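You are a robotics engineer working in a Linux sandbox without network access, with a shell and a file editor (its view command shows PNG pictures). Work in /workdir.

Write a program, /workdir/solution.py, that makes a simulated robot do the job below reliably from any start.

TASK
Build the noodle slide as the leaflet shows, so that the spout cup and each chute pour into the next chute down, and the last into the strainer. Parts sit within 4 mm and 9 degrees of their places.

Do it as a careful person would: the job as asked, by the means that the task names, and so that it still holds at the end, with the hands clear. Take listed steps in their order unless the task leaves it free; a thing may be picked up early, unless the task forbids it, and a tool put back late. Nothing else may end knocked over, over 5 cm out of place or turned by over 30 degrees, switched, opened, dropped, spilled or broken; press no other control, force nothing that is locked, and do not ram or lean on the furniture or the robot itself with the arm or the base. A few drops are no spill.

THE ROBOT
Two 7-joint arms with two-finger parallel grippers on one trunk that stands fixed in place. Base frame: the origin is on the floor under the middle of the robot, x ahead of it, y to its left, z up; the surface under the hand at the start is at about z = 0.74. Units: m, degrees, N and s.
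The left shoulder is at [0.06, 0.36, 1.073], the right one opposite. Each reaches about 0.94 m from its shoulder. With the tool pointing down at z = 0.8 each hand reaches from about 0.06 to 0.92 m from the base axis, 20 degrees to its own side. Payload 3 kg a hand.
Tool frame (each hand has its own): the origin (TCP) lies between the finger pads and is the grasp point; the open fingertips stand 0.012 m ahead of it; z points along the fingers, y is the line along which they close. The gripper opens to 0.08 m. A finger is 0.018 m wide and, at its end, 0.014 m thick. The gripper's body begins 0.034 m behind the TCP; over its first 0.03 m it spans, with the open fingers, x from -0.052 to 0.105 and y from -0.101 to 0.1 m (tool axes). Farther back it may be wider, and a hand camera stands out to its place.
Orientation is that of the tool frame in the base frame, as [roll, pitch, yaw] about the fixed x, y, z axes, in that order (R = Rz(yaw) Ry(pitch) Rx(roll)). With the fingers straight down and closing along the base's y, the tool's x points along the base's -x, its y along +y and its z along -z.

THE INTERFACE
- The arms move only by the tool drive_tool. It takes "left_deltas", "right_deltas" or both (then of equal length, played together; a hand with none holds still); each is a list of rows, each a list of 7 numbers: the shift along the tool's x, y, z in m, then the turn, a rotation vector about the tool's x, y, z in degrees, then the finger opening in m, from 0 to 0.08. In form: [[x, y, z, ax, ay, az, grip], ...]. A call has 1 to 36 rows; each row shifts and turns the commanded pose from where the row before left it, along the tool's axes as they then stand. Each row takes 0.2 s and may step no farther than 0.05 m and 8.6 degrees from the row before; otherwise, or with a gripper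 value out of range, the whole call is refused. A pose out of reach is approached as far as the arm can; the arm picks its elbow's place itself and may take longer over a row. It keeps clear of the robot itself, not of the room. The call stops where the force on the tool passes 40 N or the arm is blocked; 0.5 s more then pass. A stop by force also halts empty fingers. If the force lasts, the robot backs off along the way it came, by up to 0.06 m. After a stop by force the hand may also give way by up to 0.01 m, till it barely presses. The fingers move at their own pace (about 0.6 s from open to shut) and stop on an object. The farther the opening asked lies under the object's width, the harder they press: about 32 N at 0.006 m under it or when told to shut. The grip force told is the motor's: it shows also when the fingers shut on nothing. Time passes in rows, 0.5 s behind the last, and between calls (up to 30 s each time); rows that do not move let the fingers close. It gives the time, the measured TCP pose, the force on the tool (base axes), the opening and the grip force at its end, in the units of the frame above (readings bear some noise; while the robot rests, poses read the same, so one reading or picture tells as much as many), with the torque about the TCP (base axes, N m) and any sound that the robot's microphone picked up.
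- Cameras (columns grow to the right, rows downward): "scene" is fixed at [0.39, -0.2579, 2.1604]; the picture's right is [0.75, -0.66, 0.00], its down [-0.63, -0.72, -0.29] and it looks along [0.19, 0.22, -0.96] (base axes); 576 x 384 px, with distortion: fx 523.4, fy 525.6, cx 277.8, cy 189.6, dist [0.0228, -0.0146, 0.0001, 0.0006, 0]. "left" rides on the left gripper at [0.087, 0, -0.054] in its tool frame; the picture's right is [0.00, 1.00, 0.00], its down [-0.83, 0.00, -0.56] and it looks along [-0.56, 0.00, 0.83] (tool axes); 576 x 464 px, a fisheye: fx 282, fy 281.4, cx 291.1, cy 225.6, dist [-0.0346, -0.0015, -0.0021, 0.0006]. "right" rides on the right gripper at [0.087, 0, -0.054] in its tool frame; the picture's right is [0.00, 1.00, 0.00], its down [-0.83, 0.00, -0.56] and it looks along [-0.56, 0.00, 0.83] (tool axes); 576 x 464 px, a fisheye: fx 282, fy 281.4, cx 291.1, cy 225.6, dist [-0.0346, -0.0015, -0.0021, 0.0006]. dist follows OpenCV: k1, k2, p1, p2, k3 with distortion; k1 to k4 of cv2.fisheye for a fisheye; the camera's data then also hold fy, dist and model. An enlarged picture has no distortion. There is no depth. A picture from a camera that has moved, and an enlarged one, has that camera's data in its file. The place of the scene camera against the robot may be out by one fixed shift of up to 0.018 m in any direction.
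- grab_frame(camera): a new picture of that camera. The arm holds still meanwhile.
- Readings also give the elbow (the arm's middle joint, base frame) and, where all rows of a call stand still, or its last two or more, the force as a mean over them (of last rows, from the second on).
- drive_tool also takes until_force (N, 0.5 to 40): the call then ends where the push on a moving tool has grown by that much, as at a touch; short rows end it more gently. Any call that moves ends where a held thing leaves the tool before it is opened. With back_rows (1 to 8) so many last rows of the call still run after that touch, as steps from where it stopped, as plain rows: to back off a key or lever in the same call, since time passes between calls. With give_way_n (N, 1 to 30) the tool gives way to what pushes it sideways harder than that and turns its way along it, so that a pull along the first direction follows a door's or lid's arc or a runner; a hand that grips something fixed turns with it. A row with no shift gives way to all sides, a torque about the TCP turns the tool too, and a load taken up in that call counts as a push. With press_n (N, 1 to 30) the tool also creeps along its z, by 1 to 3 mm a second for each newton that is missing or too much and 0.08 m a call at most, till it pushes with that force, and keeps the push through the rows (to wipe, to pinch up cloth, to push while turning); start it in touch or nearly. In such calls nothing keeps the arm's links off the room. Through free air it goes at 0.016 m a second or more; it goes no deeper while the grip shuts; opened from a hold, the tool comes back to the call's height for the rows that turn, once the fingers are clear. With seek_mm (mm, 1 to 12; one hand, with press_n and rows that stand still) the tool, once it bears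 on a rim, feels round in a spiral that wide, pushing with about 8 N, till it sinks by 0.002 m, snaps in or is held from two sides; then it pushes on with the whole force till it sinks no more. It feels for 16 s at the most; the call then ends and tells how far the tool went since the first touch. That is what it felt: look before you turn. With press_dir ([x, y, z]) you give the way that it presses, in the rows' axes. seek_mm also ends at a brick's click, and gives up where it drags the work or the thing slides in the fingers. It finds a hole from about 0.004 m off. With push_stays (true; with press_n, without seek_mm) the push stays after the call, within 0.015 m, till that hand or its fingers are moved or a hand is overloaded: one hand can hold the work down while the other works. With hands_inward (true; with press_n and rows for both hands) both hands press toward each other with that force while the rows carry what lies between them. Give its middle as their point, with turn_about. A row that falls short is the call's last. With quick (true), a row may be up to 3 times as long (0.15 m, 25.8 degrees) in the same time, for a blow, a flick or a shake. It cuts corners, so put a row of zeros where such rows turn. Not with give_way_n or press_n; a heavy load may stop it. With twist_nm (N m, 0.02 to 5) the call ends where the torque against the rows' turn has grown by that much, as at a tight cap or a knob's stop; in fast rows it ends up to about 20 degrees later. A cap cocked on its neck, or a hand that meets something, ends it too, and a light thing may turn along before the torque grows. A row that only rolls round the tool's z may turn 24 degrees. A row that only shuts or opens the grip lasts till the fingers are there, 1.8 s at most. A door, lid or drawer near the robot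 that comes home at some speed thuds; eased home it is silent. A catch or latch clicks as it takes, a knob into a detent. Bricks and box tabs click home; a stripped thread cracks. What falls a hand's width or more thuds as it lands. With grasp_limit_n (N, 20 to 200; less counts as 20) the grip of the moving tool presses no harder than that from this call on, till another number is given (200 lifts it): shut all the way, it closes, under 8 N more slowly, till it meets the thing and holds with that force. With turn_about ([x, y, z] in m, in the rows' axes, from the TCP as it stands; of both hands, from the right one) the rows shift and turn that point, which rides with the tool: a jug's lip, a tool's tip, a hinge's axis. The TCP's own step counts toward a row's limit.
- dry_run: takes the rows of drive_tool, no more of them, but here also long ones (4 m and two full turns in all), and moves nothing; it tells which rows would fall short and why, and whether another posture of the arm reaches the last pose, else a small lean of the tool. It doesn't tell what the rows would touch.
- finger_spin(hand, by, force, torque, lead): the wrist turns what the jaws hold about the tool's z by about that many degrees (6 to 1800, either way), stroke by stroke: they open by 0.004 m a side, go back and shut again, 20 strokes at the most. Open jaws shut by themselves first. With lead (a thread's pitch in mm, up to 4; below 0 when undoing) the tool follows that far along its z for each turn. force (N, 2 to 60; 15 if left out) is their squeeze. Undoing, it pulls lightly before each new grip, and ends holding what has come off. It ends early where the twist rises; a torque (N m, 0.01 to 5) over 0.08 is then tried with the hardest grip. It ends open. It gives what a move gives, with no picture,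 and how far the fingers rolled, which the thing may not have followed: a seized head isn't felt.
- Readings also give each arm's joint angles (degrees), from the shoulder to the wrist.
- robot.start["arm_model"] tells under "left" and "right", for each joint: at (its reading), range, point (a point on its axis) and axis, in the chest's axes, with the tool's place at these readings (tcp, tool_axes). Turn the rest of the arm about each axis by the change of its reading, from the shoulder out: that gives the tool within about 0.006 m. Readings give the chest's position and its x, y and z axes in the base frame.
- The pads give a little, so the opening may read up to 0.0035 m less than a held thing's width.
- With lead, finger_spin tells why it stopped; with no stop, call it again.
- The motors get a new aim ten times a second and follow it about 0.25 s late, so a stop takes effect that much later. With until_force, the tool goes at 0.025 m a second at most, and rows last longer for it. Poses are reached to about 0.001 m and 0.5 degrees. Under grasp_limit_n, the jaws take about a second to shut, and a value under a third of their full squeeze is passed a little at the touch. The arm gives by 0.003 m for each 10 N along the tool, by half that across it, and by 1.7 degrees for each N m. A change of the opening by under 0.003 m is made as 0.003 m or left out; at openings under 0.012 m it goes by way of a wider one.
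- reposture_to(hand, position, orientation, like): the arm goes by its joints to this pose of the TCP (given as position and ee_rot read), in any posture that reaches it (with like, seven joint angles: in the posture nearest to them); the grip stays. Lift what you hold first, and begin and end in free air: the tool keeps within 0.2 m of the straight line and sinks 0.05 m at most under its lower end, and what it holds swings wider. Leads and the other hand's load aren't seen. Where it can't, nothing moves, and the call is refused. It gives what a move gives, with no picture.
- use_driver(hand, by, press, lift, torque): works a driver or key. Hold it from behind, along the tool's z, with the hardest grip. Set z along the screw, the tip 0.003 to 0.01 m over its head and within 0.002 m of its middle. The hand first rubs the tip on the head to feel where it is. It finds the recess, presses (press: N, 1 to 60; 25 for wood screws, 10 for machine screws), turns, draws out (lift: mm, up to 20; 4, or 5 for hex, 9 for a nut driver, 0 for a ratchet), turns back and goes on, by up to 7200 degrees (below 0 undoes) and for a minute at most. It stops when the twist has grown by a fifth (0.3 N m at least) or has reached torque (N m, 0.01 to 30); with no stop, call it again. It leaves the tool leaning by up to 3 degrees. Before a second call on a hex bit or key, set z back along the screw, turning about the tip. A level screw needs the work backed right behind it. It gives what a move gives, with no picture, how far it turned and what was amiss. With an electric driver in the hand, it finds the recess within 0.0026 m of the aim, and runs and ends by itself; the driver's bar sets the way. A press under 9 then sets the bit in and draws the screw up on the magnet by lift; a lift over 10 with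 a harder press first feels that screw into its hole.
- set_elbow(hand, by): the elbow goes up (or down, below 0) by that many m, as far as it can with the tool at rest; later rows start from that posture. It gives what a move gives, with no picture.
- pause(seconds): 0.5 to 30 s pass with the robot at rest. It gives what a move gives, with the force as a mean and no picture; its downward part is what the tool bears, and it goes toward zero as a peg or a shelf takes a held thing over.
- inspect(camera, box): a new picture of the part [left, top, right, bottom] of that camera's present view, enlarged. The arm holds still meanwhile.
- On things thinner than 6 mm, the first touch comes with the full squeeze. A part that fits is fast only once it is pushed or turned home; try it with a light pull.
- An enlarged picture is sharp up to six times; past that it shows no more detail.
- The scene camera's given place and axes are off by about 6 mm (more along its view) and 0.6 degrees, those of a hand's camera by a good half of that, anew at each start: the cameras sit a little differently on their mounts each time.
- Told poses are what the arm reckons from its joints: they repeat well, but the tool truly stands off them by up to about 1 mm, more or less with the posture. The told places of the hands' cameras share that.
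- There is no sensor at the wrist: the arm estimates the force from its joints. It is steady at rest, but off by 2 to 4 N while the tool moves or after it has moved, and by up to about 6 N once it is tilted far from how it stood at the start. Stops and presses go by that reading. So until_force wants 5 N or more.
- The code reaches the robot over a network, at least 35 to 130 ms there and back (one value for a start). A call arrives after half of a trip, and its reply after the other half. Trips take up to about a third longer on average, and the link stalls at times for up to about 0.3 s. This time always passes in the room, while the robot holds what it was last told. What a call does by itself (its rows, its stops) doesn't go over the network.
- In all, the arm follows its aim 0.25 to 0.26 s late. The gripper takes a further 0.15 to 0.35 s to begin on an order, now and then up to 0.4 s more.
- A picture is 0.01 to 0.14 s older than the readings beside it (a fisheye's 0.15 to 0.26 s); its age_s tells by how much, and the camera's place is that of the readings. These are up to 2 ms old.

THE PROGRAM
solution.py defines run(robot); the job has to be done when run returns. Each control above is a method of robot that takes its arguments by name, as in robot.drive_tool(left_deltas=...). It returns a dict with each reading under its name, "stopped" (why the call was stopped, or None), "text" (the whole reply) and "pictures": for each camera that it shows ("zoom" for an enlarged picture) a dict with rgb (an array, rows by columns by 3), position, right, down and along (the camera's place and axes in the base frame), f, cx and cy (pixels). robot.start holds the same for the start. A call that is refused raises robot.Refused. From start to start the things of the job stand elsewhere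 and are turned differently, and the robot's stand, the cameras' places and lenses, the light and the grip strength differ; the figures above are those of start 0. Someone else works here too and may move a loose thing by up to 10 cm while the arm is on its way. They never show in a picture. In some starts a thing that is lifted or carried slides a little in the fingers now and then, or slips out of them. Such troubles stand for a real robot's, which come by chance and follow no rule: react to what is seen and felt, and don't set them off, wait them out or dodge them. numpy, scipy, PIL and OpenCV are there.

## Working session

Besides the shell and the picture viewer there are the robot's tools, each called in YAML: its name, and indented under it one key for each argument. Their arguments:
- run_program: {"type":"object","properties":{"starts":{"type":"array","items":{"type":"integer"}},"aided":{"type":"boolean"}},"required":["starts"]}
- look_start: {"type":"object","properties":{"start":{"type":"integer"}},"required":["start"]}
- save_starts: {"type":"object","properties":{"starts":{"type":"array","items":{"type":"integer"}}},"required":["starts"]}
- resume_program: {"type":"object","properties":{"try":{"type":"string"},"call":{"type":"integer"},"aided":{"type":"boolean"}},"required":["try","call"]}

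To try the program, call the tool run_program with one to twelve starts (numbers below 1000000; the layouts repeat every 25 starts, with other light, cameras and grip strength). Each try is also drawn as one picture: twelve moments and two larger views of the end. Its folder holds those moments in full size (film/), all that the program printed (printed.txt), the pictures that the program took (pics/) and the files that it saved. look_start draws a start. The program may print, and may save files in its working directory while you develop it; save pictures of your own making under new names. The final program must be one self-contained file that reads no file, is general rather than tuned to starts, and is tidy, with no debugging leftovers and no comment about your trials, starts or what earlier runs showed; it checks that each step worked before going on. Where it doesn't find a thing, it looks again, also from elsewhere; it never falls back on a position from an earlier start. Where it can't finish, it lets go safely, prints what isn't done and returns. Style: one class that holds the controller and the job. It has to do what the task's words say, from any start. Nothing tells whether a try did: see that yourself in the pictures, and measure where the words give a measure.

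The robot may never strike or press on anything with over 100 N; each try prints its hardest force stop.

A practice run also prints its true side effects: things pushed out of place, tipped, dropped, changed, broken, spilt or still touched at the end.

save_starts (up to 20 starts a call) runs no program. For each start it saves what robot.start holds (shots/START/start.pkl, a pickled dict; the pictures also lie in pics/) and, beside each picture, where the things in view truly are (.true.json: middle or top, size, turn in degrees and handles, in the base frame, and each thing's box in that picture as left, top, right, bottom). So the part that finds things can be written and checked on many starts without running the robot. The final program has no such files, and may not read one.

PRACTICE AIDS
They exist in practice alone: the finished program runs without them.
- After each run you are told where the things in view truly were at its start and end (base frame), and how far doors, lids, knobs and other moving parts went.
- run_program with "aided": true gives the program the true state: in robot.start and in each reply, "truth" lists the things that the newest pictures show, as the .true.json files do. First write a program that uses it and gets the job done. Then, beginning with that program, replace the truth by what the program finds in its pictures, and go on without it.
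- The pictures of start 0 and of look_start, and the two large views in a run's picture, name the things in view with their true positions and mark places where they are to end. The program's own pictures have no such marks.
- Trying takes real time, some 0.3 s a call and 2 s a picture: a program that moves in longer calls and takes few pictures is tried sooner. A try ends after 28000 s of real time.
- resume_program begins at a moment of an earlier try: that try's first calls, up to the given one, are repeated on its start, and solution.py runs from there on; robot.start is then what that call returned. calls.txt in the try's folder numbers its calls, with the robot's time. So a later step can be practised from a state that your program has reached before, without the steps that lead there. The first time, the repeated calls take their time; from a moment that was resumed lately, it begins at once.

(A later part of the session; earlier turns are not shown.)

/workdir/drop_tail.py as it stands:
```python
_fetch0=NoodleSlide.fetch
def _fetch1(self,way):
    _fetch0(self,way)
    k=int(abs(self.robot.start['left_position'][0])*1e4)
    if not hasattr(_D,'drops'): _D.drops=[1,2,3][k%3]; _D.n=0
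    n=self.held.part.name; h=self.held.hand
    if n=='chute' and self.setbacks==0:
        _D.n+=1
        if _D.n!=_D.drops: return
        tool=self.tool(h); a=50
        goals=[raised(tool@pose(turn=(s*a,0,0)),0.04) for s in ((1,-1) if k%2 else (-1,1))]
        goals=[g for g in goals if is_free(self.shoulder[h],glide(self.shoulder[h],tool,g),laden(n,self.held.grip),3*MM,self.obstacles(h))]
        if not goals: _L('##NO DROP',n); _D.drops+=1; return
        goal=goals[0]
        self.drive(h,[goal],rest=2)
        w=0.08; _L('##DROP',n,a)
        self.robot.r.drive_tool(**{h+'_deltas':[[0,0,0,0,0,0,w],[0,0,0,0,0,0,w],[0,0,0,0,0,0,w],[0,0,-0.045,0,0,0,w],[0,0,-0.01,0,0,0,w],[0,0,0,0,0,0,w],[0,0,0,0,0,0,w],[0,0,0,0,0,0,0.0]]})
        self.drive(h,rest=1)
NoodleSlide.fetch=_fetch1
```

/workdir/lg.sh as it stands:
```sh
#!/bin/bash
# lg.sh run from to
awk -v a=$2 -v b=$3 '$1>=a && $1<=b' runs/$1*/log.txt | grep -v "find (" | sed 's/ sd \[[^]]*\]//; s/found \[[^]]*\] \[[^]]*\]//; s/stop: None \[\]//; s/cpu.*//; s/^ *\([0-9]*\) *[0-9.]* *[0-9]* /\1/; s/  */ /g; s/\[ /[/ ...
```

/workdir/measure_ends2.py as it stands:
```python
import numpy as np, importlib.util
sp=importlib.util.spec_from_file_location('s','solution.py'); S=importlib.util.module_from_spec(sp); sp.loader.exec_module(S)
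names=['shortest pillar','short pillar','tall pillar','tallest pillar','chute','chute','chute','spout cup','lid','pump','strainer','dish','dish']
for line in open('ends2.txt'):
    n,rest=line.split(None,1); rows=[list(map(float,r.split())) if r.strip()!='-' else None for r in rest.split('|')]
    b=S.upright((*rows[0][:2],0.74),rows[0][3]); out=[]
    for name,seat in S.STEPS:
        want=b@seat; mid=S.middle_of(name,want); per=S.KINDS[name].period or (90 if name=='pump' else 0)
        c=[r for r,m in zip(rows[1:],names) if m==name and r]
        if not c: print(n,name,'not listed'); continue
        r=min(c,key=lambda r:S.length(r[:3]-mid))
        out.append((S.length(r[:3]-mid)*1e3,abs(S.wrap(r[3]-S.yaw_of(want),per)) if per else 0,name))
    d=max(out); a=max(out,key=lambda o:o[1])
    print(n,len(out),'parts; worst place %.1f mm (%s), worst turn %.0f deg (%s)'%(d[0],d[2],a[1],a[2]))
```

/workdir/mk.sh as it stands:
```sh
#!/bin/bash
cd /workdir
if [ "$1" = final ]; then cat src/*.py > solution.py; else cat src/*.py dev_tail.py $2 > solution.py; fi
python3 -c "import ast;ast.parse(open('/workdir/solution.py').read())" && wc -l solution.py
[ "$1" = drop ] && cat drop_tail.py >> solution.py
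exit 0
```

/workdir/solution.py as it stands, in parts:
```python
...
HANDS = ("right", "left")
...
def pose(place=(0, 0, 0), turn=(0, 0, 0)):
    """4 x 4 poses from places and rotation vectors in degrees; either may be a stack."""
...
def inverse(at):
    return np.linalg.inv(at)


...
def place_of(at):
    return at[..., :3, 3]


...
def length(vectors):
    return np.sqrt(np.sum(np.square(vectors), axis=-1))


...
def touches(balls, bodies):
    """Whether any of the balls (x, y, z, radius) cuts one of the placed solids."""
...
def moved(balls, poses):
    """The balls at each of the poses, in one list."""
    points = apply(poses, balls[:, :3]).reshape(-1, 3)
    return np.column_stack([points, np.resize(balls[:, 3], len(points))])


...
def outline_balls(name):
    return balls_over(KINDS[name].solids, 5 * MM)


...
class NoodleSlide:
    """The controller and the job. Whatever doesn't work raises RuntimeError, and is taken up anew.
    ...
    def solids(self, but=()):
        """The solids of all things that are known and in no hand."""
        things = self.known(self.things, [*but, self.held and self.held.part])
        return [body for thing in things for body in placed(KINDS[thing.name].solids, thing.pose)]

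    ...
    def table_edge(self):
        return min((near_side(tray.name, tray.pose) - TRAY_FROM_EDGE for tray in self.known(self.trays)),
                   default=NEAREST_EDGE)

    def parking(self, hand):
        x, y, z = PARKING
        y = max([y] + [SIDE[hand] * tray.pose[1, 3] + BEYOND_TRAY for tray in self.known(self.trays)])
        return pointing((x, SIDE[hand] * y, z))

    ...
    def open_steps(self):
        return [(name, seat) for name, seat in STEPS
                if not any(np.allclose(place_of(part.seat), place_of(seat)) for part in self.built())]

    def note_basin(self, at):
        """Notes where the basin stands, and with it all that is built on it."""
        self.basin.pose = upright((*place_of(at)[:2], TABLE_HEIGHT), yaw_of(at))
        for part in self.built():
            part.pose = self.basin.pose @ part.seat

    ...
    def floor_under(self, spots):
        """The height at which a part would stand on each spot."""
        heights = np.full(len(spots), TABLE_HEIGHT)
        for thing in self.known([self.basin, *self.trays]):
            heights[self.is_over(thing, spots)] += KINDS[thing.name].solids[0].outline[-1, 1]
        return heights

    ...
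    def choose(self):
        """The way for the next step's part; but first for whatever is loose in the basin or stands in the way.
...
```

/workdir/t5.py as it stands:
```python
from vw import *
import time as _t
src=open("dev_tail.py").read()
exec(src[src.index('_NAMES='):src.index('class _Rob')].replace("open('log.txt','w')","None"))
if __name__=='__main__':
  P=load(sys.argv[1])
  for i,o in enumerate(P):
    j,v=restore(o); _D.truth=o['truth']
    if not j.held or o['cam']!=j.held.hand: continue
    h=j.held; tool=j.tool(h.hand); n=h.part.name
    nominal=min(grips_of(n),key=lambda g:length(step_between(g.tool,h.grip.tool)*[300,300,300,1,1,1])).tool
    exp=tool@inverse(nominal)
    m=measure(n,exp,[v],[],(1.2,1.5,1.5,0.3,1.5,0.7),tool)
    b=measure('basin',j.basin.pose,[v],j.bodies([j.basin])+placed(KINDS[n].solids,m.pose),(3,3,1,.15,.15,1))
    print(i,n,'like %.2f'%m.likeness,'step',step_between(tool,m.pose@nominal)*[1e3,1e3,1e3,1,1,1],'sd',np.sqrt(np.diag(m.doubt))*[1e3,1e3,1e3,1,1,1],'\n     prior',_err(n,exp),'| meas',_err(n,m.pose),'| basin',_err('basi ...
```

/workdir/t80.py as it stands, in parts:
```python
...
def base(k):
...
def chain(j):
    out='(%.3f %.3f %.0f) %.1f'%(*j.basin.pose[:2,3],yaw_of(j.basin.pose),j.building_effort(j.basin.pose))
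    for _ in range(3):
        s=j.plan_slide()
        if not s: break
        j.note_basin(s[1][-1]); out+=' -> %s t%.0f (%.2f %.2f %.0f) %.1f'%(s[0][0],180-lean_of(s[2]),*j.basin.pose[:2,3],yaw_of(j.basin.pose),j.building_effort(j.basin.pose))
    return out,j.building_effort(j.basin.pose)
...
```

resume_program:
  try: "071_start4012"
  call: 40
  aided: true

```text
start 4012: the program ran to its end; ended at 599 s after 235 calls; force stops 0; side effects: none; picture: runs/074_start4012/film.png
truly, at the start (base frame, m): noodle basin middle [0.752, 0.081, 0.756], turned -94.0 degrees; shortest pillar middle [0.728, 0.536, 0.769], turned 3.0 degrees; short pillar middle [0.672, 0.533, 0.793], turned 3.0 degrees; tall pillar middle [0.616, 0.529, 0.818], turned 3.0 degrees; tallest pillar middle [0.56, 0.526, 0.836], turned 3.0 degrees; bamboo chute middle [0.655, 0.31, 0.77], turned 3.0 degrees; bamboo chute middle [0.651, 0.386, 0.77], turned 3.0 degrees; bamboo chute middle [0.646, 0.462, 0.77], turned 3.0 degrees; spout cup middle [0.804, -0.179, 0.775], turned 58.0 degrees; spout cup lid middle [0.699, -0.294, 0.756], turned -176.0 degrees; water pump middle [0.796, -0.275, 0.771], turned 85.0 degrees; noodle strainer middle [0.674, -0.16, 0.764], turned -12.0 degrees; relish dish middle [0.597, -0.201, 0.757], turned -176.0 degrees; relish dish middle [0.602, -0.312, 0.757], turned -139.0 degrees; blue tray middle [0.7, -0.239, 0.747], turned -86.0 degrees; cream tray middle [0.651, 0.416, 0.747], turned 3.0 degrees
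truly, at the end (base frame, m): noodle basin middle [0.634, 0.04, 0.756], turned -94.0 degrees; shortest pillar middle [0.556, 0.007, 0.777], turned -94.0 degrees; short pillar middle [0.635, -0.05, 0.801], turned -94.0 degrees; tall pillar middle [0.699, 0.031, 0.826], turned -94.0 degrees; tallest pillar middle [0.707, 0.14, 0.844], turned -4.0 degrees; bamboo chute middle [0.556, 0.006, 0.813], turned 86.0 degrees; bamboo chute middle [0.637, -0.05, 0.862], turned 176.0 degrees; bamboo chute middle [0.699, 0.032, 0.911], turned -94.0 degrees; spout cup middle [0.706, 0.127, 0.953], turned -93.0 degrees; spout cup lid middle [0.707, 0.14, 0.989], turned -59.0 degrees; water pump middle [0.645, 0.15, 0.779], turned -5.0 degrees; noodle strainer middle [0.574, 0.102, 0.766], turned 62.0 degrees; relish dish middle [0.648, 0.078, 0.777], turned -56.0 degrees; relish dish middle [0.628, 0.014, 0.777], turned 39.0 degrees; cream tray middle [0.651, 0.416, 0.747], turned 3.0 degrees; blue tray middle [0.7, -0.239, 0.747], turned -86.0 degrees
Trouble: the lid isn't where it was.
Trouble: the dish isn't where it was.
Trouble: the grip has to be planned anew.
Trouble: the chute isn't where it was.
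Trouble: the grip has to be planned anew.
built
VERDICT ok
```

```bash
cd /workdir && ./lg.sh 074_start4012 0 90 170 | grep -v "fit\|exam\|PIC" | head -50; grep "!!" runs/074_start4012/log.txt | cut -c1-150; ./mk.sh dev rb_tail.py
```

```text
4 look_for pump 
4 plan pump right final=True effort 0.2 tilt 10 open 62/44 along 0 
6 set_elbow {'hand': 'right', 'by': 0.1} None
8 drive right 5 {'uf': 7} [724.6 -287.4 781.] F [-1.3 -1.9 1.4] w 0.0621 N 0.1 
10 fetch w 43.5 err [0.5 -0.5 0.4] yaw -39.7 lean 0.3/0 
10 plan pump right final=True effort 0.1 tilt 10 open 62/44 along 0 
12 check_held err [-0.1 -0.2 -0.1] yaw -38.9 lean 0.6/0 
14 drive right 1 {'uf': 6} [645.4 150.4 801.8] F [-1.4 -0.8 0.1] w 0.0435 N 32.8 stop: force [] 
15 drive right 2 {'press_n': 7} [645.4 150.1 801.3] F [-2.5 -1.1 4.9] w 0.0435 N 33.4 
16 drive right 2 {'press_n': 7} [645.3 150.2 800.8] F [-1.1 -1.4 4.9] w 0.0435 N 32.7 
17 drive right 2 {'press_n': 7} [645.4 150.2 800.1] F [-2.1 -2.6 5.] w 0.0435 N 32.5 
18 drive right 2 {'press_n': 7} [645.1 150. 796.6] F [-1.5 0.7 -0.5] w 0.0435 N 32.7 
19 drive right 4 {'press_n': 9} [645.4 150.4 789.1] F [-3.1 -2.4 6.] w 0.0435 N 33.0 
19 lower twist 20 gap 0.6 err [-0.8 -0.1 -0.3] yaw 31.0 lean 0.2/1 
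21 deliver ==== open 12 
21 plan strainer right final=True effort 0.0 tilt 0 open 80/62 along 0 
23 fetch RAISES ("the lid isn't where it was")
27 look_for RAISES ("the dish isn't where it was")
31 look_for lid 
35 look_for dish 
35 plan strainer right final=True effort 0.1 tilt 0 open 80/62 along 0 
37 set_elbow {'hand': 'right', 'by': 0.1} None
39 drive right 5 {'uf': 7} [674.3 -160.7 783.8] F [-1. -0.4 0.3] w 0.0795 N 0.1 
41 fetch w 60.3 err [0.6 -0.5 0.7] yaw 0.0 lean 0.1/0 
41 plan strainer right final=True effort 1.7 tilt 0 open 80/62 along 0 
43 check_held err [0.6 -0.2 -0.3] yaw 0.0 lean 0.2/0 
45 drive right 1 {'uf': 6} [575. 103.3 786.3] F [-0.4 -1.4 1.5] w 0.0603 N 32.9 stop: force [] 
45 lower twist 0 gap 0.0 err [0.1 -0.5 -0.1] yaw 0.0 lean 0.1/0 
47 deliver ==== open 11 
47 plan dish left final=True effort 0.0 tilt -10 open 61/43 along 0 
50 set_elbow {'hand': 'left', 'by': 0.1} None
52 drive left 5 {'uf': 7} [596.9 -201.1 771.4] F [0.5 -0.7 1.6] w 0.0609 N 0.1 
54 fetch w 42.3 err [-0.6 0.6 0.1] yaw 0.0 lean 0.1/1 
54 plan dish left final=True effort 0.0 tilt -10 open 61/43 along 0 
56 check_held err [-0.2 0.2 0.2] yaw 0.0 lean 0.4/1 
58 drive left 1 {'uf': 6} [648.1 76.7 791.6] F [-0.1 -0.2 1.7] w 0.0423 N 33.0 stop: force [] 
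58 lower twist 0 gap -0.2 err [0.1 2. -0.2] yaw 0.0 lean 0.1/0 
60 deliver ==== open 10 
60 plan dish right final=False effort 6.0 tilt -45 open 61/43 along 0 
64 drive right 5 {'uf': 7} [570.1 -340.3 776.] F [-1.5 -1.6 0.3] w 0.0609 N 0.0 
66 fetch w 41.2 err [0.8 0.1 16.3] yaw 0.0 lean 34.8/34 
66 plan dish right final=False effort 5.5 tilt -45 open 61/43 along -0 
68 check_held err [0.3 -0.1 0.1] yaw 0.0 lean 0.7/1 
70 drive right 1 {'uf': 6} [734.6 -246.6 772.3] F [0. -2. 0.5] w 0.0412 N 33.3 stop: force [] 
70 lower twist 0 gap -0.2 err [0.1 -0.8 0.1] yaw 0.0 lean 0.1/0 
71 deliver ==== open 10 
71 plan dish right final=True effort 0.0 tilt 0 open 61/43 along 0 
74 drive right 5 {'uf': 7} [734.8 -246.7 770.5] F [-0.6 -0.5 0.9] w 0.0612 N 0.1 
76 fetch w 41.8 err [0.4 0.3 -0.3] yaw 0.0 lean 0.1/0 
76 plan dish right final=True effort 0.0 tilt -0 open 61/43 along -0 
 114  339.7   341   !!MOVED bamboo chute [29. -9.  0.] to [0.675, 0.453, 0.77] yaw 3.0 4.0 tilt 0 foot 0.744 [('right', [0.681, -0.3897, 1.1198]), ('l
1956 solution.py
```

resume_program:
  try: "071_start4014"
  call: 22
  aided: true

```text
start 4014: the program ran to its end; ended at 462 s after 186 calls; force stops 0; side effects: none; picture: runs/075_start4014/film.png
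truly, at the start (base frame, m): noodle basin middle [0.835, -0.036, 0.756], turned -94.0 degrees; shortest pillar middle [0.785, 0.423, 0.769], turned -2.0 degrees; short pillar middle [0.729, 0.425, 0.793], turned -2.0 degrees; tall pillar middle [0.673, 0.427, 0.818], turned -2.0 degrees; tallest pillar middle [0.617, 0.429, 0.836], turned -2.0 degrees; bamboo chute middle [0.691, 0.205, 0.77], turned -2.0 degrees; bamboo chute middle [0.694, 0.281, 0.77], turned -2.0 degrees; bamboo chute middle [0.697, 0.357, 0.77], turned -2.0 degrees; spout cup middle [0.845, -0.273, 0.775], turned -90.0 degrees; spout cup lid middle [0.716, -0.396, 0.756], turned -74.0 degrees; water pump middle [0.832, -0.373, 0.771], turned 172.0 degrees; noodle strainer middle [0.72, -0.284, 0.764], turned -92.0 degrees; relish dish middle [0.645, -0.275, 0.757], turned 180.0 degrees; relish dish middle [0.645, -0.365, 0.757], turned 180.0 degrees; cream tray middle [0.697, 0.311, 0.747], turned -2.0 degrees; blue tray middle [0.745, -0.32, 0.747], turned -90.0 degrees
truly, at the end (base frame, m): noodle basin middle [0.685, -0.025, 0.756], turned -95.0 degrees; shortest pillar middle [0.607, -0.056, 0.777], turned -94.0 degrees; short pillar middle [0.687, -0.115, 0.801], turned 175.0 degrees; tall pillar middle [0.75, -0.035, 0.826], turned 176.0 degrees; tallest pillar middle [0.759, 0.075, 0.844], turned -5.0 degrees; bamboo chute middle [0.607, -0.058, 0.813], turned 86.0 degrees; bamboo chute middle [0.688, -0.115, 0.862], turned 175.0 degrees; bamboo chute middle [0.75, -0.033, 0.911], turned -94.0 degrees; spout cup middle [0.759, 0.063, 0.953], turned -96.0 degrees; spout cup lid middle [0.76, 0.076, 0.989], turned 173.0 degrees; water pump middle [0.698, 0.085, 0.779], turned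 89.0 degrees; noodle strainer middle [0.626, 0.038, 0.766], turned -175.0 degrees; relish dish middle [0.701, 0.012, 0.777], turned -171.0 degrees; relish dish middle [0.679, -0.05, 0.777], turned 118.0 degrees; cream tray middle [0.697, 0.311, 0.747], turned -2.0 degrees; blue tray middle [0.745, -0.32, 0.747], turned -90.0 degrees
Trouble: the basin isn't where it was.
built
VERDICT ok
```

```bash
cd /workdir && ./mk.sh final && cp solution.py final_v4.py && cat > t85.py <<'E'
from t80 import *
import copy
def park(j):
    for h in HANDS:
        T=j.parking(h); j.reading[h+'_position']=place_of(T); j.reading[h+'_ee_rot']=Rotation.from_matrix(T[:3,:3]).as_euler('xyz',degrees=True)
def step(j):
    """plays until one more part is seated"""
    n=len(j.open_steps()); log=[]
    for _ in range(6):
        name,seat=j.open_steps()[0]
        try: w=j.choose()
        except RuntimeError as e: return False,log+[str(e)]
        if getattr(w,'final',False):
            w.part.seat=inverse(j.basin.pose)@w.end; j.note_basin(j.basin.pose); return True,log
        log.append('aside '+w.part.name); w.part.pose=w.end; w.part.shifts+=1
    return False,log+['loops']
def shift(j,part,ch):
    for _ in range(60):
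        a=ch.uniform(0,2*np.pi); r=ch.uniform(0.025,0.1); at=pose((r*np.cos(a),r*np.sin(a),0))@part.pose
        if abs(j.floor_under(place_of(at)[None])[0]-part.pose[2,3])>0.002 or at[0,3]<j.table_edge()+0.03: continue
        B=moved(outline_balls(part.name),at); B=B[B[:,2]>at[2,3]+0.004]
        if touches(B+[0,0,0,0.001],j.solids([part])): continue
        return at
def one(k):
    j=base(k); park(j); chain(j); ch=np.random.default_rng(k+int(sys.argv[1])); out=[]; n=0; t0=time.time()
    while j.open_steps():
        s0=copy.deepcopy(vars(j)); ids=[t.seat is None for t in j.parts]
        ok,log=step(j)
        if not ok: out.append('%d UNDISTURBED %s'%(k,log)); break
        i=next(i for i,t in enumerate(j.parts) if t.seat is not None and ids[i])
        for _ in range(1):
            q=NoodleSlide.__new__(NoodleSlide); vars(q).update(copy.deepcopy(s0)); p=q.parts[i]; at=shift(q,p,ch)
            if at is None: continue
            old=p.pose; p.pose=at; q.setbacks=1; n+=1; snap=pickle.dumps(vars(q)); ok,log=step(q)
            if not ok:
                d=min(length((place_of(at)-q.shoulder[h])[:2]) for h in HANDS)
                out.append('%d step %d %s %s -> %s reach %.3f %s'%(k,13-len(j.open_steps()),p.name,old[:2,3].round(3),at[:2,3].round(3),d,log))
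                open('/tmp/bad_%d_%d.pkl'%(k,13-len(j.open_steps())),'wb').write(snap)
    print('\n'.join(out+['%d: %d tried %.0fs'%(k,n,time.time()-t0)]),flush=True)
if __name__=='__main__':
    np.set_printoptions(precision=3)
    with Pool(2) as p: p.map(one,[int(a) for a in sys.argv[2:]] or sorted(fs),1)
E
OMP_NUM_THREADS=1 timeout 570 python3 t85.py 0
```

```text
1832 solution.py
0: 13 tried 8s
2: 10 tried 14s
1: 13 tried 26s
4: 13 tried 7s
3: 13 tried 14s
5: 13 tried 12s
7: 12 tried 21s
6 step 1 pump [ 0.94  -0.445] -> [ 1.012 -0.451] reach 0.956 ['aside spout cup', 'there is no way to bring the pump to its seat']
6 step 12 spout cup [ 0.933 -0.362] -> [ 0.993 -0.338] reach 0.933 ['there is no way to bring the spout cup to its seat']
6: 13 tried 27s
8: 13 tried 13s
9: 13 tried 26s
10 step 1 pump [ 0.934 -0.514] -> [ 0.973 -0.525] reach 0.928 ['aside spout cup', 'there is no way to bring the pump to its seat']
10: 13 tried 33s
11 step 1 pump [ 0.923 -0.463] -> [ 0.966 -0.418] reach 0.908 ['there is no way to bring the pump to its seat']
11: 10 tried 30s
13 step 1 pump [ 0.886 -0.512] -> [ 0.945 -0.579] reach 0.912 ['there is no way to bring the pump to its seat']
13: 10 tried 11s
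12: 10 tried 27s
14: 13 tried 9s
15: 13 tried 12s
16: 10 tried 10s
17: 10 tried 8s
18: 13 tried 15s
19: 13 tried 11s
20: 10 tried 19s
21 step 12 spout cup [ 0.916 -0.21 ] -> [ 0.973 -0.218] reach 0.924 ['there is no way to bring the spout cup to its seat']
21: 10 tried 25s
22: 13 tried 12s
24: 12 tried 7s
23: 13 tried 27s
```

```bash
cd /workdir && cmp solution.py final_v4.py && diff final_v3.py solution.py; awk 'length>120' solution.py; grep -n -i "open(\|pickle\|truth\|start [0-9]\|trial\|debug" solution.py; python3 -m pyflakes solution.py 2>&1 | head -5
```

```text
284a285
> LEANING = (0, 28, 0)
384c385
<                       falls=[toppled(angle, roll) for angle in (62, 90) for roll in (0, -113, 113)],
---
>                       falls=[toppled(angle, roll) for angle in (30, 62, 90) for roll in (0, -113, 113)],
386,388c387,389
<     "strainer": kind(STRAINER, period=0, depth=6 * MM, falls=[(0, 78, 0)], holds=[hold(28, 62)]),
<     "dish": kind(DISH, period=0, depth=6 * MM, falls=[(0, 75, 0)], holds=[hold(14, 43)]),
<     "pump": kind(PUMP, period=0, twists=range(0, 91, 5), depth=15 * MM, falls=[(0, 90, 0)],
---
>     "strainer": kind(STRAINER, period=0, depth=6 * MM, falls=[LEANING, (0, 78, 0)], holds=[hold(28, 62)]),
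>     "dish": kind(DISH, period=0, depth=6 * MM, falls=[LEANING, (0, 75, 0)], holds=[hold(14, 43)]),
>     "pump": kind(PUMP, period=0, twists=range(0, 91, 5), depth=15 * MM, falls=[LEANING, (0, 90, 0)],
390c391
<     "lid": kind(LID, period=0, depth=7 * MM, holds=[hold(12.7, 15)]),
---
>     "lid": kind(LID, period=0, depth=7 * MM, falls=[LEANING], holds=[hold(12.7, 15)]),
1301c1302,1305
<         """Looks for a thing round where it was last seen, then all over the table. It may be caught on a held part."""
---
>         """Looks for a thing round where it was last seen, then all over the table.
> 
>         It may have pushed another part out of its place and be taken for that one, or be caught on a held part.
>         """
1306a1311,1313
>             for part in self.known(self.parts, [self.held and self.held.part]):
>                 if views and part.seat is None and length(part.pose[:2, 3] - spot) < 0.2:
>                     self.check_loose(part, views)
1377c1384
<     def check_loose(self, part, view):
---
>     def check_loose(self, part, views):
1379c1386
<         found = examine(part.name, part.pose, [view], self.solids([part]))
---
>         found = examine(part.name, part.pose, views, self.solids([part]))
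1562c1569,1572
<         """Free slides to the table's near edge as (path, turn), the most useful first: a pull, then maybe a swing."""
---
>         """Free slides to the table's near edge as (path, turn), the most useful first: a pull, then maybe a swing.
> 
>         The basin may stand right against a tray, so the room that a pull asks for grows along its way.
>         """
1571c1581,1582
<             if touches(moved(rim, pull), self.solids([self.basin, self.leaflet])):
---
>             swept = np.vstack([moved(rim - [0, 0, 0, max(10 - 2 * leg, 0) * MM], at) for leg, at in enumerate(pull)])
>             if touches(swept, self.solids([self.basin, self.leaflet])):
1585c1596,1599
<         """The hand, the path, and the pinch and the fork on the basin's near wall, for a slide that is worth it."""
---
>         """The hand, the path, and the pinch and the fork on the basin's near wall, for a slide that is worth it.
> 
>         A wall that is too far for an upright hand is pulled by one that leans along it.
>         """
1588,1589c1602,1605
<         for path, turn in self.basin_slides():
<             pinches, forks = square @ pointing(wall, np.add.outer([0, np.sign(turn) * FORK_ANGLE], [-90, 90]))
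---
>         slides = self.basin_slides()
>         for path, turn, tilt in [(*slide, 0) for slide in slides] + [(path[:1], 0, -35) for path, _ in slides]:
>             yaws = np.add.outer([0, np.sign(turn) * FORK_ANGLE], [-90, 90])
>             pinches, forks = square @ pointing(wall, yaws, tilt)
1635c1651
<         self.check_loose(self.basin, self.hover(hand, self.basin.pose @ pinch, WALL_OPENING))
---
>         self.check_loose(self.basin, [self.hover(hand, self.basin.pose @ pinch, WALL_OPENING)])
1649c1665
<         for _ in range(3):
---
>         for _ in range(4):
1673c1689
<         self.check_loose(part, self.hover(hand, part.pose @ entry(grip), grip.opening))
---
>         self.check_loose(part, [self.hover(hand, part.pose @ entry(grip), grip.opening)])
python3.13: No module named pyflakes
```

run_program:
  starts: [5014,5012,5006,5003,5020,5011]
  aided: false

```text
start 5014: the program ran to its end; ended at 409 s after 198 calls; force stops 0; side effects: none; picture: runs/076_start5014/film.png
truly, at the start (base frame, m): noodle basin middle [0.835, -0.036, 0.756], turned -94.0 degrees; shortest pillar middle [0.785, 0.423, 0.769], turned -2.0 degrees; short pillar middle [0.729, 0.425, 0.793], turned -2.0 degrees; tall pillar middle [0.673, 0.427, 0.818], turned -2.0 degrees; tallest pillar middle [0.617, 0.429, 0.836], turned -2.0 degrees; bamboo chute middle [0.691, 0.205, 0.77], turned -2.0 degrees; bamboo chute middle [0.694, 0.281, 0.77], turned -2.0 degrees; bamboo chute middle [0.697, 0.357, 0.77], turned -2.0 degrees; spout cup middle [0.845, -0.273, 0.775], turned -90.0 degrees; spout cup lid middle [0.716, -0.396, 0.756], turned -74.0 degrees; water pump middle [0.832, -0.373, 0.771], turned 172.0 degrees; noodle strainer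 middle [0.72, -0.284, 0.764], turned -92.0 degrees; relish dish middle [0.645, -0.275, 0.757], turned 180.0 degrees; relish dish middle [0.645, -0.365, 0.757], turned 180.0 degrees; cream tray middle [0.697, 0.311, 0.747], turned -2.0 degrees; blue tray middle [0.745, -0.32, 0.747], turned -90.0 degrees
truly, at the end (base frame, m): noodle basin middle [0.683, -0.017, 0.756], turned -95.0 degrees; shortest pillar middle [0.605, -0.049, 0.777], turned -94.0 degrees; short pillar middle [0.684, -0.107, 0.801], turned 175.0 degrees; tall pillar middle [0.748, -0.027, 0.826], turned 176.0 degrees; tallest pillar middle [0.757, 0.083, 0.844], turned -95.0 degrees; bamboo chute middle [0.606, -0.051, 0.813], turned 86.0 degrees; bamboo chute middle [0.686, -0.107, 0.862], turned 175.0 degrees; bamboo chute middle [0.749, -0.026, 0.911], turned -95.0 degrees; spout cup middle [0.757, 0.071, 0.953], turned -95.0 degrees; spout cup lid middle [0.758, 0.084, 0.989], turned 38.0 degrees; water pump middle [0.696, 0.093, 0.779], turned 175.0 degrees; noodle strainer middle [0.624, 0.045, 0.766], turned -170.0 degrees; relish dish middle [0.697, 0.02, 0.777], turned 179.0 degrees; relish dish middle [0.676, -0.042, 0.777], turned -162.0 degrees; cream tray middle [0.697, 0.311, 0.747], turned -2.0 degrees; blue tray middle [0.745, -0.32, 0.747], turned -90.0 degrees
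The noodle slide is built.

start 5012: the program ran to its end; ended at 461 s after 212 calls; force stops 0; side effects: none; picture: runs/076_start5012/film.png
truly, at the start (base frame, m): noodle basin middle [0.752, 0.082, 0.756], turned -94.0 degrees; shortest pillar middle [0.728, 0.536, 0.769], turned 3.0 degrees; short pillar middle [0.672, 0.533, 0.793], turned 3.0 degrees; tall pillar middle [0.616, 0.53, 0.818], turned 3.0 degrees; tallest pillar middle [0.56, 0.526, 0.836], turned 3.0 degrees; bamboo chute middle [0.655, 0.311, 0.77], turned 3.0 degrees; bamboo chute middle [0.651, 0.387, 0.77], turned 3.0 degrees; bamboo chute middle [0.646, 0.462, 0.77], turned 3.0 degrees; spout cup middle [0.804, -0.179, 0.775], turned 58.0 degrees; spout cup lid middle [0.699, -0.293, 0.756], turned -176.0 degrees; water pump middle [0.796, -0.275, 0.771], turned 85.0 degrees; noodle strainer middle [0.675, -0.16, 0.764], turned -12.0 degrees; relish dish middle [0.597, -0.2, 0.757], turned -176.0 degrees; relish dish middle [0.602, -0.311, 0.757], turned -139.0 degrees; blue tray middle [0.7, -0.238, 0.747], turned -86.0 degrees; cream tray middle [0.651, 0.417, 0.747], turned 3.0 degrees
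truly, at the end (base frame, m): noodle basin middle [0.634, 0.042, 0.756], turned -94.0 degrees; shortest pillar middle [0.557, 0.01, 0.777], turned -94.0 degrees; short pillar middle [0.635, -0.048, 0.801], turned -95.0 degrees; tall pillar middle [0.7, 0.033, 0.826], turned -94.0 degrees; tallest pillar middle [0.708, 0.142, 0.844], turned -95.0 degrees; bamboo chute middle [0.557, 0.008, 0.813], turned 86.0 degrees; bamboo chute middle [0.637, -0.048, 0.862], turned 176.0 degrees; bamboo chute middle [0.7, 0.034, 0.911], turned -94.0 degrees; spout cup middle [0.708, 0.129, 0.953], turned -94.0 degrees; spout cup lid middle [0.709, 0.141, 0.989], turned -59.0 degrees; water pump middle [0.647, 0.152, 0.779], turned -3.0 degrees; noodle strainer middle [0.576, 0.105, 0.766], turned 78.0 degrees; relish dish middle [0.649, 0.079, 0.777], turned 170.0 degrees; relish dish middle [0.628, 0.016, 0.777], turned -58.0 degrees; blue tray middle [0.7, -0.238, 0.747], turned -86.0 degrees; cream tray middle [0.651, 0.417, 0.747], turned 3.0 degrees
Trouble: the grip has to be planned anew.
The noodle slide is built.

start 5006: the program ran to its end; ended at 578 s after 254 calls; force stops 0; side effects: none; picture: runs/076_start5006/film.png
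truly, at the start (base frame, m): noodle basin middle [0.791, -0.022, 0.756], turned -167.0 degrees; shortest pillar middle [0.793, 0.407, 0.769], turned 0.0 degrees; short pillar middle [0.737, 0.407, 0.793], turned 0.0 degrees; tall pillar middle [0.681, 0.407, 0.818], turned 0.0 degrees; tallest pillar middle [0.625, 0.407, 0.836], turned 0.0 degrees; bamboo chute middle [0.708, 0.186, 0.77], turned 0.0 degrees; bamboo chute middle [0.707, 0.262, 0.77], turned 0.0 degrees; bamboo chute middle [0.707, 0.338, 0.77], turned 0.0 degrees; spout cup middle [0.934, -0.348, 0.771], turned 84.0 degrees; spout cup lid middle [0.73, -0.44, 0.756], turned -179.0 degrees; water pump middle [0.939, -0.443, 0.768], turned 55.0 degrees; noodle strainer middle [0.762, -0.36, 0.764], turned -98.0 degrees; relish dish middle [0.646, -0.307, 0.757], turned 10.0 degrees; relish dish middle [0.607, -0.447, 0.757], turned -59.0 degrees; cream tray middle [0.709, 0.292, 0.747], turned 0.0 degrees
truly, at the end (base frame, m): noodle basin middle [0.718, -0.065, 0.756], turned 132.0 degrees; shortest pillar middle [0.749, 0.013, 0.777], turned -138.0 degrees; short pillar middle [0.653, -0.003, 0.801], turned -138.0 degrees; tall pillar middle [0.666, -0.105, 0.826], turned -48.0 degrees; tallest pillar middle [0.739, -0.187, 0.844], turned -137.0 degrees; bamboo chute middle [0.748, 0.014, 0.813], turned -48.0 degrees; bamboo chute middle [0.651, -0.005, 0.862], turned 42.0 degrees; bamboo chute middle [0.667, -0.107, 0.911], turned 132.0 degrees; spout cup middle [0.731, -0.177, 0.953], turned 133.0 degrees; spout cup lid middle [0.739, -0.187, 0.989], turned -6.0 degrees; water pump middle [0.789, -0.149, 0.779], turned 40.0 degrees; noodle strainer middle [0.805, -0.066, 0.766], turned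 -178.0 degrees; relish dish middle [0.736, -0.101, 0.777], turned 144.0 degrees; relish dish middle [0.704, -0.042, 0.777], turned 66.0 degrees; cream tray middle [0.709, 0.292, 0.747], turned 0.0 degrees; blue tray middle [0.734, -0.385, 0.747], turned -89.0 degrees
Trouble: the basin didn't slide along.
Trouble: the strainer isn't where it was.
The noodle slide is built.

start 5003: the program ran to its end; ended at 489 s after 228 calls; force stops 0; side effects: none; picture: runs/076_start5003/film.png
truly, at the start (base frame, m): noodle basin middle [0.827, -0.001, 0.756], turned -9.0 degrees; shortest pillar middle [0.789, 0.465, 0.769], turned 0.0 degrees; short pillar middle [0.733, 0.465, 0.793], turned 0.0 degrees; tall pillar middle [0.677, 0.465, 0.818], turned 0.0 degrees; tallest pillar middle [0.621, 0.465, 0.836], turned 0.0 degrees; bamboo chute middle [0.703, 0.244, 0.77], turned 0.0 degrees; bamboo chute middle [0.703, 0.32, 0.77], turned 0.0 degrees; bamboo chute middle [0.703, 0.396, 0.77], turned 0.0 degrees; spout cup middle [0.853, -0.244, 0.775], turned 54.0 degrees; spout cup lid middle [0.737, -0.323, 0.756], turned 177.0 degrees; water pump middle [0.811, -0.351, 0.771], turned 150.0 degrees; noodle strainer middle [0.745, -0.246, 0.764], turned 79.0 degrees; relish dish middle [0.654, -0.237, 0.757], turned 122.0 degrees; relish dish middle [0.655, -0.313, 0.757], turned 107.0 degrees; cream tray middle [0.705, 0.35, 0.747], turned 0.0 degrees; blue tray middle [0.745, -0.268, 0.747], turned -93.0 degrees
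truly, at the end (base frame, m): noodle basin middle [0.736, 0.029, 0.756], turned 19.0 degrees; shortest pillar middle [0.796, -0.03, 0.777], turned -160.0 degrees; short pillar middle [0.818, 0.065, 0.801], turned -161.0 degrees; tall pillar middle [0.719, 0.092, 0.826], turned 19.0 degrees; tallest pillar middle [0.615, 0.058, 0.844], turned 18.0 degrees; bamboo chute middle [0.798, -0.029, 0.813], turned -161.0 degrees; bamboo chute middle [0.818, 0.066, 0.862], turned -71.0 degrees; bamboo chute middle [0.717, 0.092, 0.911], turned 19.0 degrees; spout cup middle [0.627, 0.062, 0.953], turned 18.0 degrees; spout cup lid middle [0.615, 0.057, 0.989], turned -155.0 degrees; water pump middle [0.631, -0.003, 0.779], turned -161.0 degrees; noodle strainer middle [0.702, -0.051, 0.766], turned 105.0 degrees; relish dish middle [0.697, 0.028, 0.778], turned 145.0 degrees; relish dish middle [0.762, 0.034, 0.777], turned -154.0 degrees; cream tray middle [0.705, 0.35, 0.747], turned 0.0 degrees; blue tray middle [0.745, -0.268, 0.747], turned -93.0 degrees
Trouble: the basin isn't where it was.
Trouble: the chute isn't where it was.
The noodle slide is built.

start 5020: the program ran to its end; ended at 519 s after 237 calls; force stops 0; side effects: none; picture: runs/076_start5020/film.png
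truly, at the start (base frame, m): noodle basin middle [0.792, -0.067, 0.756], turned -94.0 degrees; shortest pillar middle [0.784, 0.38, 0.769], turned 2.0 degrees; short pillar middle [0.728, 0.378, 0.793], turned 2.0 degrees; tall pillar middle [0.673, 0.376, 0.818], turned 2.0 degrees; tallest pillar middle [0.617, 0.373, 0.836], turned 2.0 degrees; bamboo chute middle [0.707, 0.156, 0.77], turned 2.0 degrees; bamboo chute middle [0.651, 0.226, 0.77], turned -170.0 degrees; bamboo chute middle [0.711, 0.319, 0.77], turned 175.0 degrees; spout cup middle [0.925, -0.288, 0.771], turned -24.0 degrees; spout cup lid middle [0.74, -0.425, 0.756], turned 180.0 degrees; water pump middle [0.815, -0.419, 0.771], turned -61.0 degrees; noodle strainer middle [0.797, -0.302, 0.764], turned 70.0 degrees; relish dish middle [0.651, -0.37, 0.757], turned -35.0 degrees; relish dish middle [0.623, -0.452, 0.757], turned -97.0 degrees; blue tray middle [0.745, -0.37, 0.747], turned -90.0 degrees; cream tray middle [0.705, 0.262, 0.747], turned 2.0 degrees
truly, at the end (base frame, m): noodle basin middle [0.689, -0.067, 0.756], turned -94.0 degrees; short pillar middle [0.691, -0.158, 0.801], turned 176.0 degrees; tall pillar middle [0.755, -0.077, 0.826], turned 177.0 degrees; tallest pillar middle [0.762, 0.033, 0.844], turned -94.0 degrees; bamboo chute middle [0.611, -0.102, 0.813], turned 86.0 degrees; bamboo chute middle [0.693, -0.158, 0.862], turned 176.0 degrees; bamboo chute middle [0.755, -0.075, 0.911], turned -93.0 degrees; spout cup middle [0.761, 0.02, 0.953], turned -94.0 degrees; spout cup lid middle [0.762, 0.033, 0.989], turned 33.0 degrees; water pump middle [0.701, 0.042, 0.779], turned -95.0 degrees; noodle strainer middle [0.63, -0.005, 0.766], turned 56.0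 degrees; relish dish middle [0.704, -0.031, 0.777], turned 84.0 degrees; relish dish middle [0.683, -0.093, 0.777], turned 35.0 degrees; cream tray middle [0.705, 0.262, 0.747], turned 2.0 degrees; blue tray middle [0.745, -0.37, 0.747], turned -90.0 degrees; yellow t-shirt middle [0.935, -0.608, 0.772], its own corners (two of the hem, then the upper outer ends) [[0.929, -0.529, 0.741], [0.938, -0.602, 0.741], [0.836, -0.657, 0.741], [1.011, -0.554, 0.741]], the middle of its top edge [0.911, -0.692, 0.745], 20% lying open
Trouble: the grip has to be planned anew.
Trouble: the chute slipped out of the fingers.
The noodle slide is built.

start 5011: the program ran to its end; ended at 517 s after 236 calls; force stops 0; side effects: none; picture: runs/076_start5011/film.png
truly, at the start (base frame, m): noodle basin middle [0.785, -0.08, 0.756], turned -90.0 degrees; shortest pillar middle [0.798, 0.36, 0.769], turned -3.0 degrees; short pillar middle [0.742, 0.363, 0.793], turned -3.0 degrees; tall pillar middle [0.686, 0.367, 0.818], turned -3.0 degrees; tallest pillar middle [0.63, 0.37, 0.836], turned -3.0 degrees; bamboo chute middle [0.665, 0.148, 0.77], turned -5.0 degrees; bamboo chute middle [0.704, 0.22, 0.77], turned -3.0 degrees; bamboo chute middle [0.708, 0.296, 0.77], turned -3.0 degrees; spout cup middle [0.933, -0.296, 0.771], turned 64.0 degrees; spout cup lid middle [0.74, -0.425, 0.756], turned -180.0 degrees; water pump middle [0.923, -0.463, 0.768], turned 128.0 degrees; noodle strainer middle [0.761, -0.313, 0.764], turned 35.0 degrees; relish dish middle [0.652, -0.356, 0.757], turned 52.0 degrees; relish dish middle [0.636, -0.453, 0.757], turned -117.0 degrees; cream tray middle [0.707, 0.25, 0.747], turned -3.0 degrees
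truly, at the end (base frame, m): noodle basin middle [0.679, -0.079, 0.756], turned -90.0 degrees; short pillar middle [0.687, -0.17, 0.801], turned 180.0 degrees; tall pillar middle [0.745, -0.085, 0.826], turned 179.0 degrees; tallest pillar middle [0.746, 0.025, 0.844], turned -90.0 degrees; bamboo chute middle [0.604, -0.119, 0.813], turned 91.0 degrees; bamboo chute middle [0.689, -0.17, 0.862], turned 180.0 degrees; bamboo chute middle [0.745, -0.083, 0.911], turned -90.0 degrees; spout cup middle [0.746, 0.012, 0.953], turned -89.0 degrees; spout cup lid middle [0.746, 0.025, 0.989], turned 141.0 degrees; water pump middle [0.684, 0.031, 0.779], turned 86.0 degrees; noodle strainer middle [0.616, -0.02, 0.766], turned -60.0 degrees; relish dish middle [0.692, -0.041, 0.777], turned -35.0 degrees; relish dish middle [0.675, -0.105, 0.777], turned -154.0 degrees; cream tray middle [0.707, 0.25, 0.747], turned -3.0 degrees; blue tray middle [0.745, -0.37, 0.747], turned -90.0 degrees; yellow t-shirt middle [0.936, -0.608, 0.772], its own corners (two of the hem, then the upper outer ends) [[0.929, -0.529, 0.741], [0.938, -0.601, 0.741], [0.836, -0.657, 0.741], [1.011, -0.553, 0.741]], the middle of its top edge [0.911, -0.692, 0.745], 20% lying open
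Trouble: the grip has to be planned anew.
The noodle slide is built.
```

```bash
cd /workdir && cmp solution.py final_v4.py && ls runs | tail -4 && cp ends2.txt ends2_v3.txt && cat > ends2.txt <<'E'
5014 .683 -.017 .756 -95 | .605 -.049 .777 -94 | .684 -.107 .801 175 | .748 -.027 .826 176 | .757 .083 .844 -95 | .606 -.051 .813 86 | .686 -.107 .862 175 | .749 -.026 .911 -95 | .757 .071 .953 -95 | .758 .084 .989 38 | .696 .093 .779 175 | .624 .045 .766 -170 | .697 .02 .777 179 | .676 -.042 .777 -162
5012 .634 .042 .756 -94 | .557 .01 .777 -94 | .635 -.048 .801 -95 | .7 .033 .826 -94 | .708 .142 .844 -95 | .557 .008 .813 86 | .637 -.048 .862 176 | .7 .034 .911 -94 | .708 .129 .953 -94 | .709 .141 .989 -59 | .647 .152 .779 -3 | .576 .105 .766 78 | .649 .079 .777 170 | .628 .016 .777 -58
5006 .718 -.065 .756 132 | .749 .013 .777 -138 | .653 -.003 .801 -138 | .666 -.105 .826 -48 | .739 -.187 .844 -137 | .748 .014 .813 -48 | .651 -.005 .862 42 | .667 -.107 .911 132 | .731 -.177 .953 133 | .739 -.187 .989 -6 | .789 -.149 .779 40 | .805 -.066 .766 -178 | .736 -.101 .777 144 | .704 -.042 .777 66
5003 .736 .029 .756 19 | .796 -.03 .777 -160 | .818 .065 .801 -161 | .719 .092 .826 19 | .615 .058 .844 18 | .798 -.029 .813 -161 | .818 .066 .862 -71 | .717 .092 .911 19 | .627 .062 .953 18 | .615 .057 .989 -155 | .631 -.003 .779 -161 | .702 -.051 .766 105 | .697 .028 .778 145 | .762 .034 .777 -154
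5020 .689 -.067 .756 -94 | - | .691 -.158 .801 176 | .755 -.077 .826 177 | .762 .033 .844 -94 | .611 -.102 .813 86 | .693 -.158 .862 176 | .755 -.075 .911 -93 | .761 .02 .953 -94 | .762 .033 .989 33 | .701 .042 .779 -95 | .63 -.005 .766 56 | .704 -.031 .777 84 | .683 -.093 .777 35
5011 .679 -.079 .756 -90 | - | .687 -.17 .801 180 | .745 -.085 .826 179 | .746 .025 .844 -90 | .604 -.119 .813 91 | .689 -.17 .862 180 | .745 -.083 .911 -90 | .746 .012 .953 -89 | .746 .025 .989 141 | .684 .031 .779 86 | .616 -.02 .766 -60 | .692 -.041 .777 -35 | .675 -.105 .777 -154
E
python3 measure_ends2.py
```

```text
076_start5011
076_start5012
076_start5014
076_start5020
5014 13 parts; worst place 2.1 mm (lid), worst turn 1 deg (shortest pillar)
5012 13 parts; worst place 2.4 mm (lid), worst turn 1 deg (pump)
5006 13 parts; worst place 1.5 mm (short pillar), worst turn 2 deg (pump)
5003 13 parts; worst place 1.3 mm (dish), worst turn 1 deg (shortest pillar)
5020 shortest pillar not listed
5020 12 parts; worst place 1.2 mm (dish), worst turn 1 deg (pump)
5011 shortest pillar not listed
5011 12 parts; worst place 1.9 mm (spout cup), worst turn 4 deg (pump)
```

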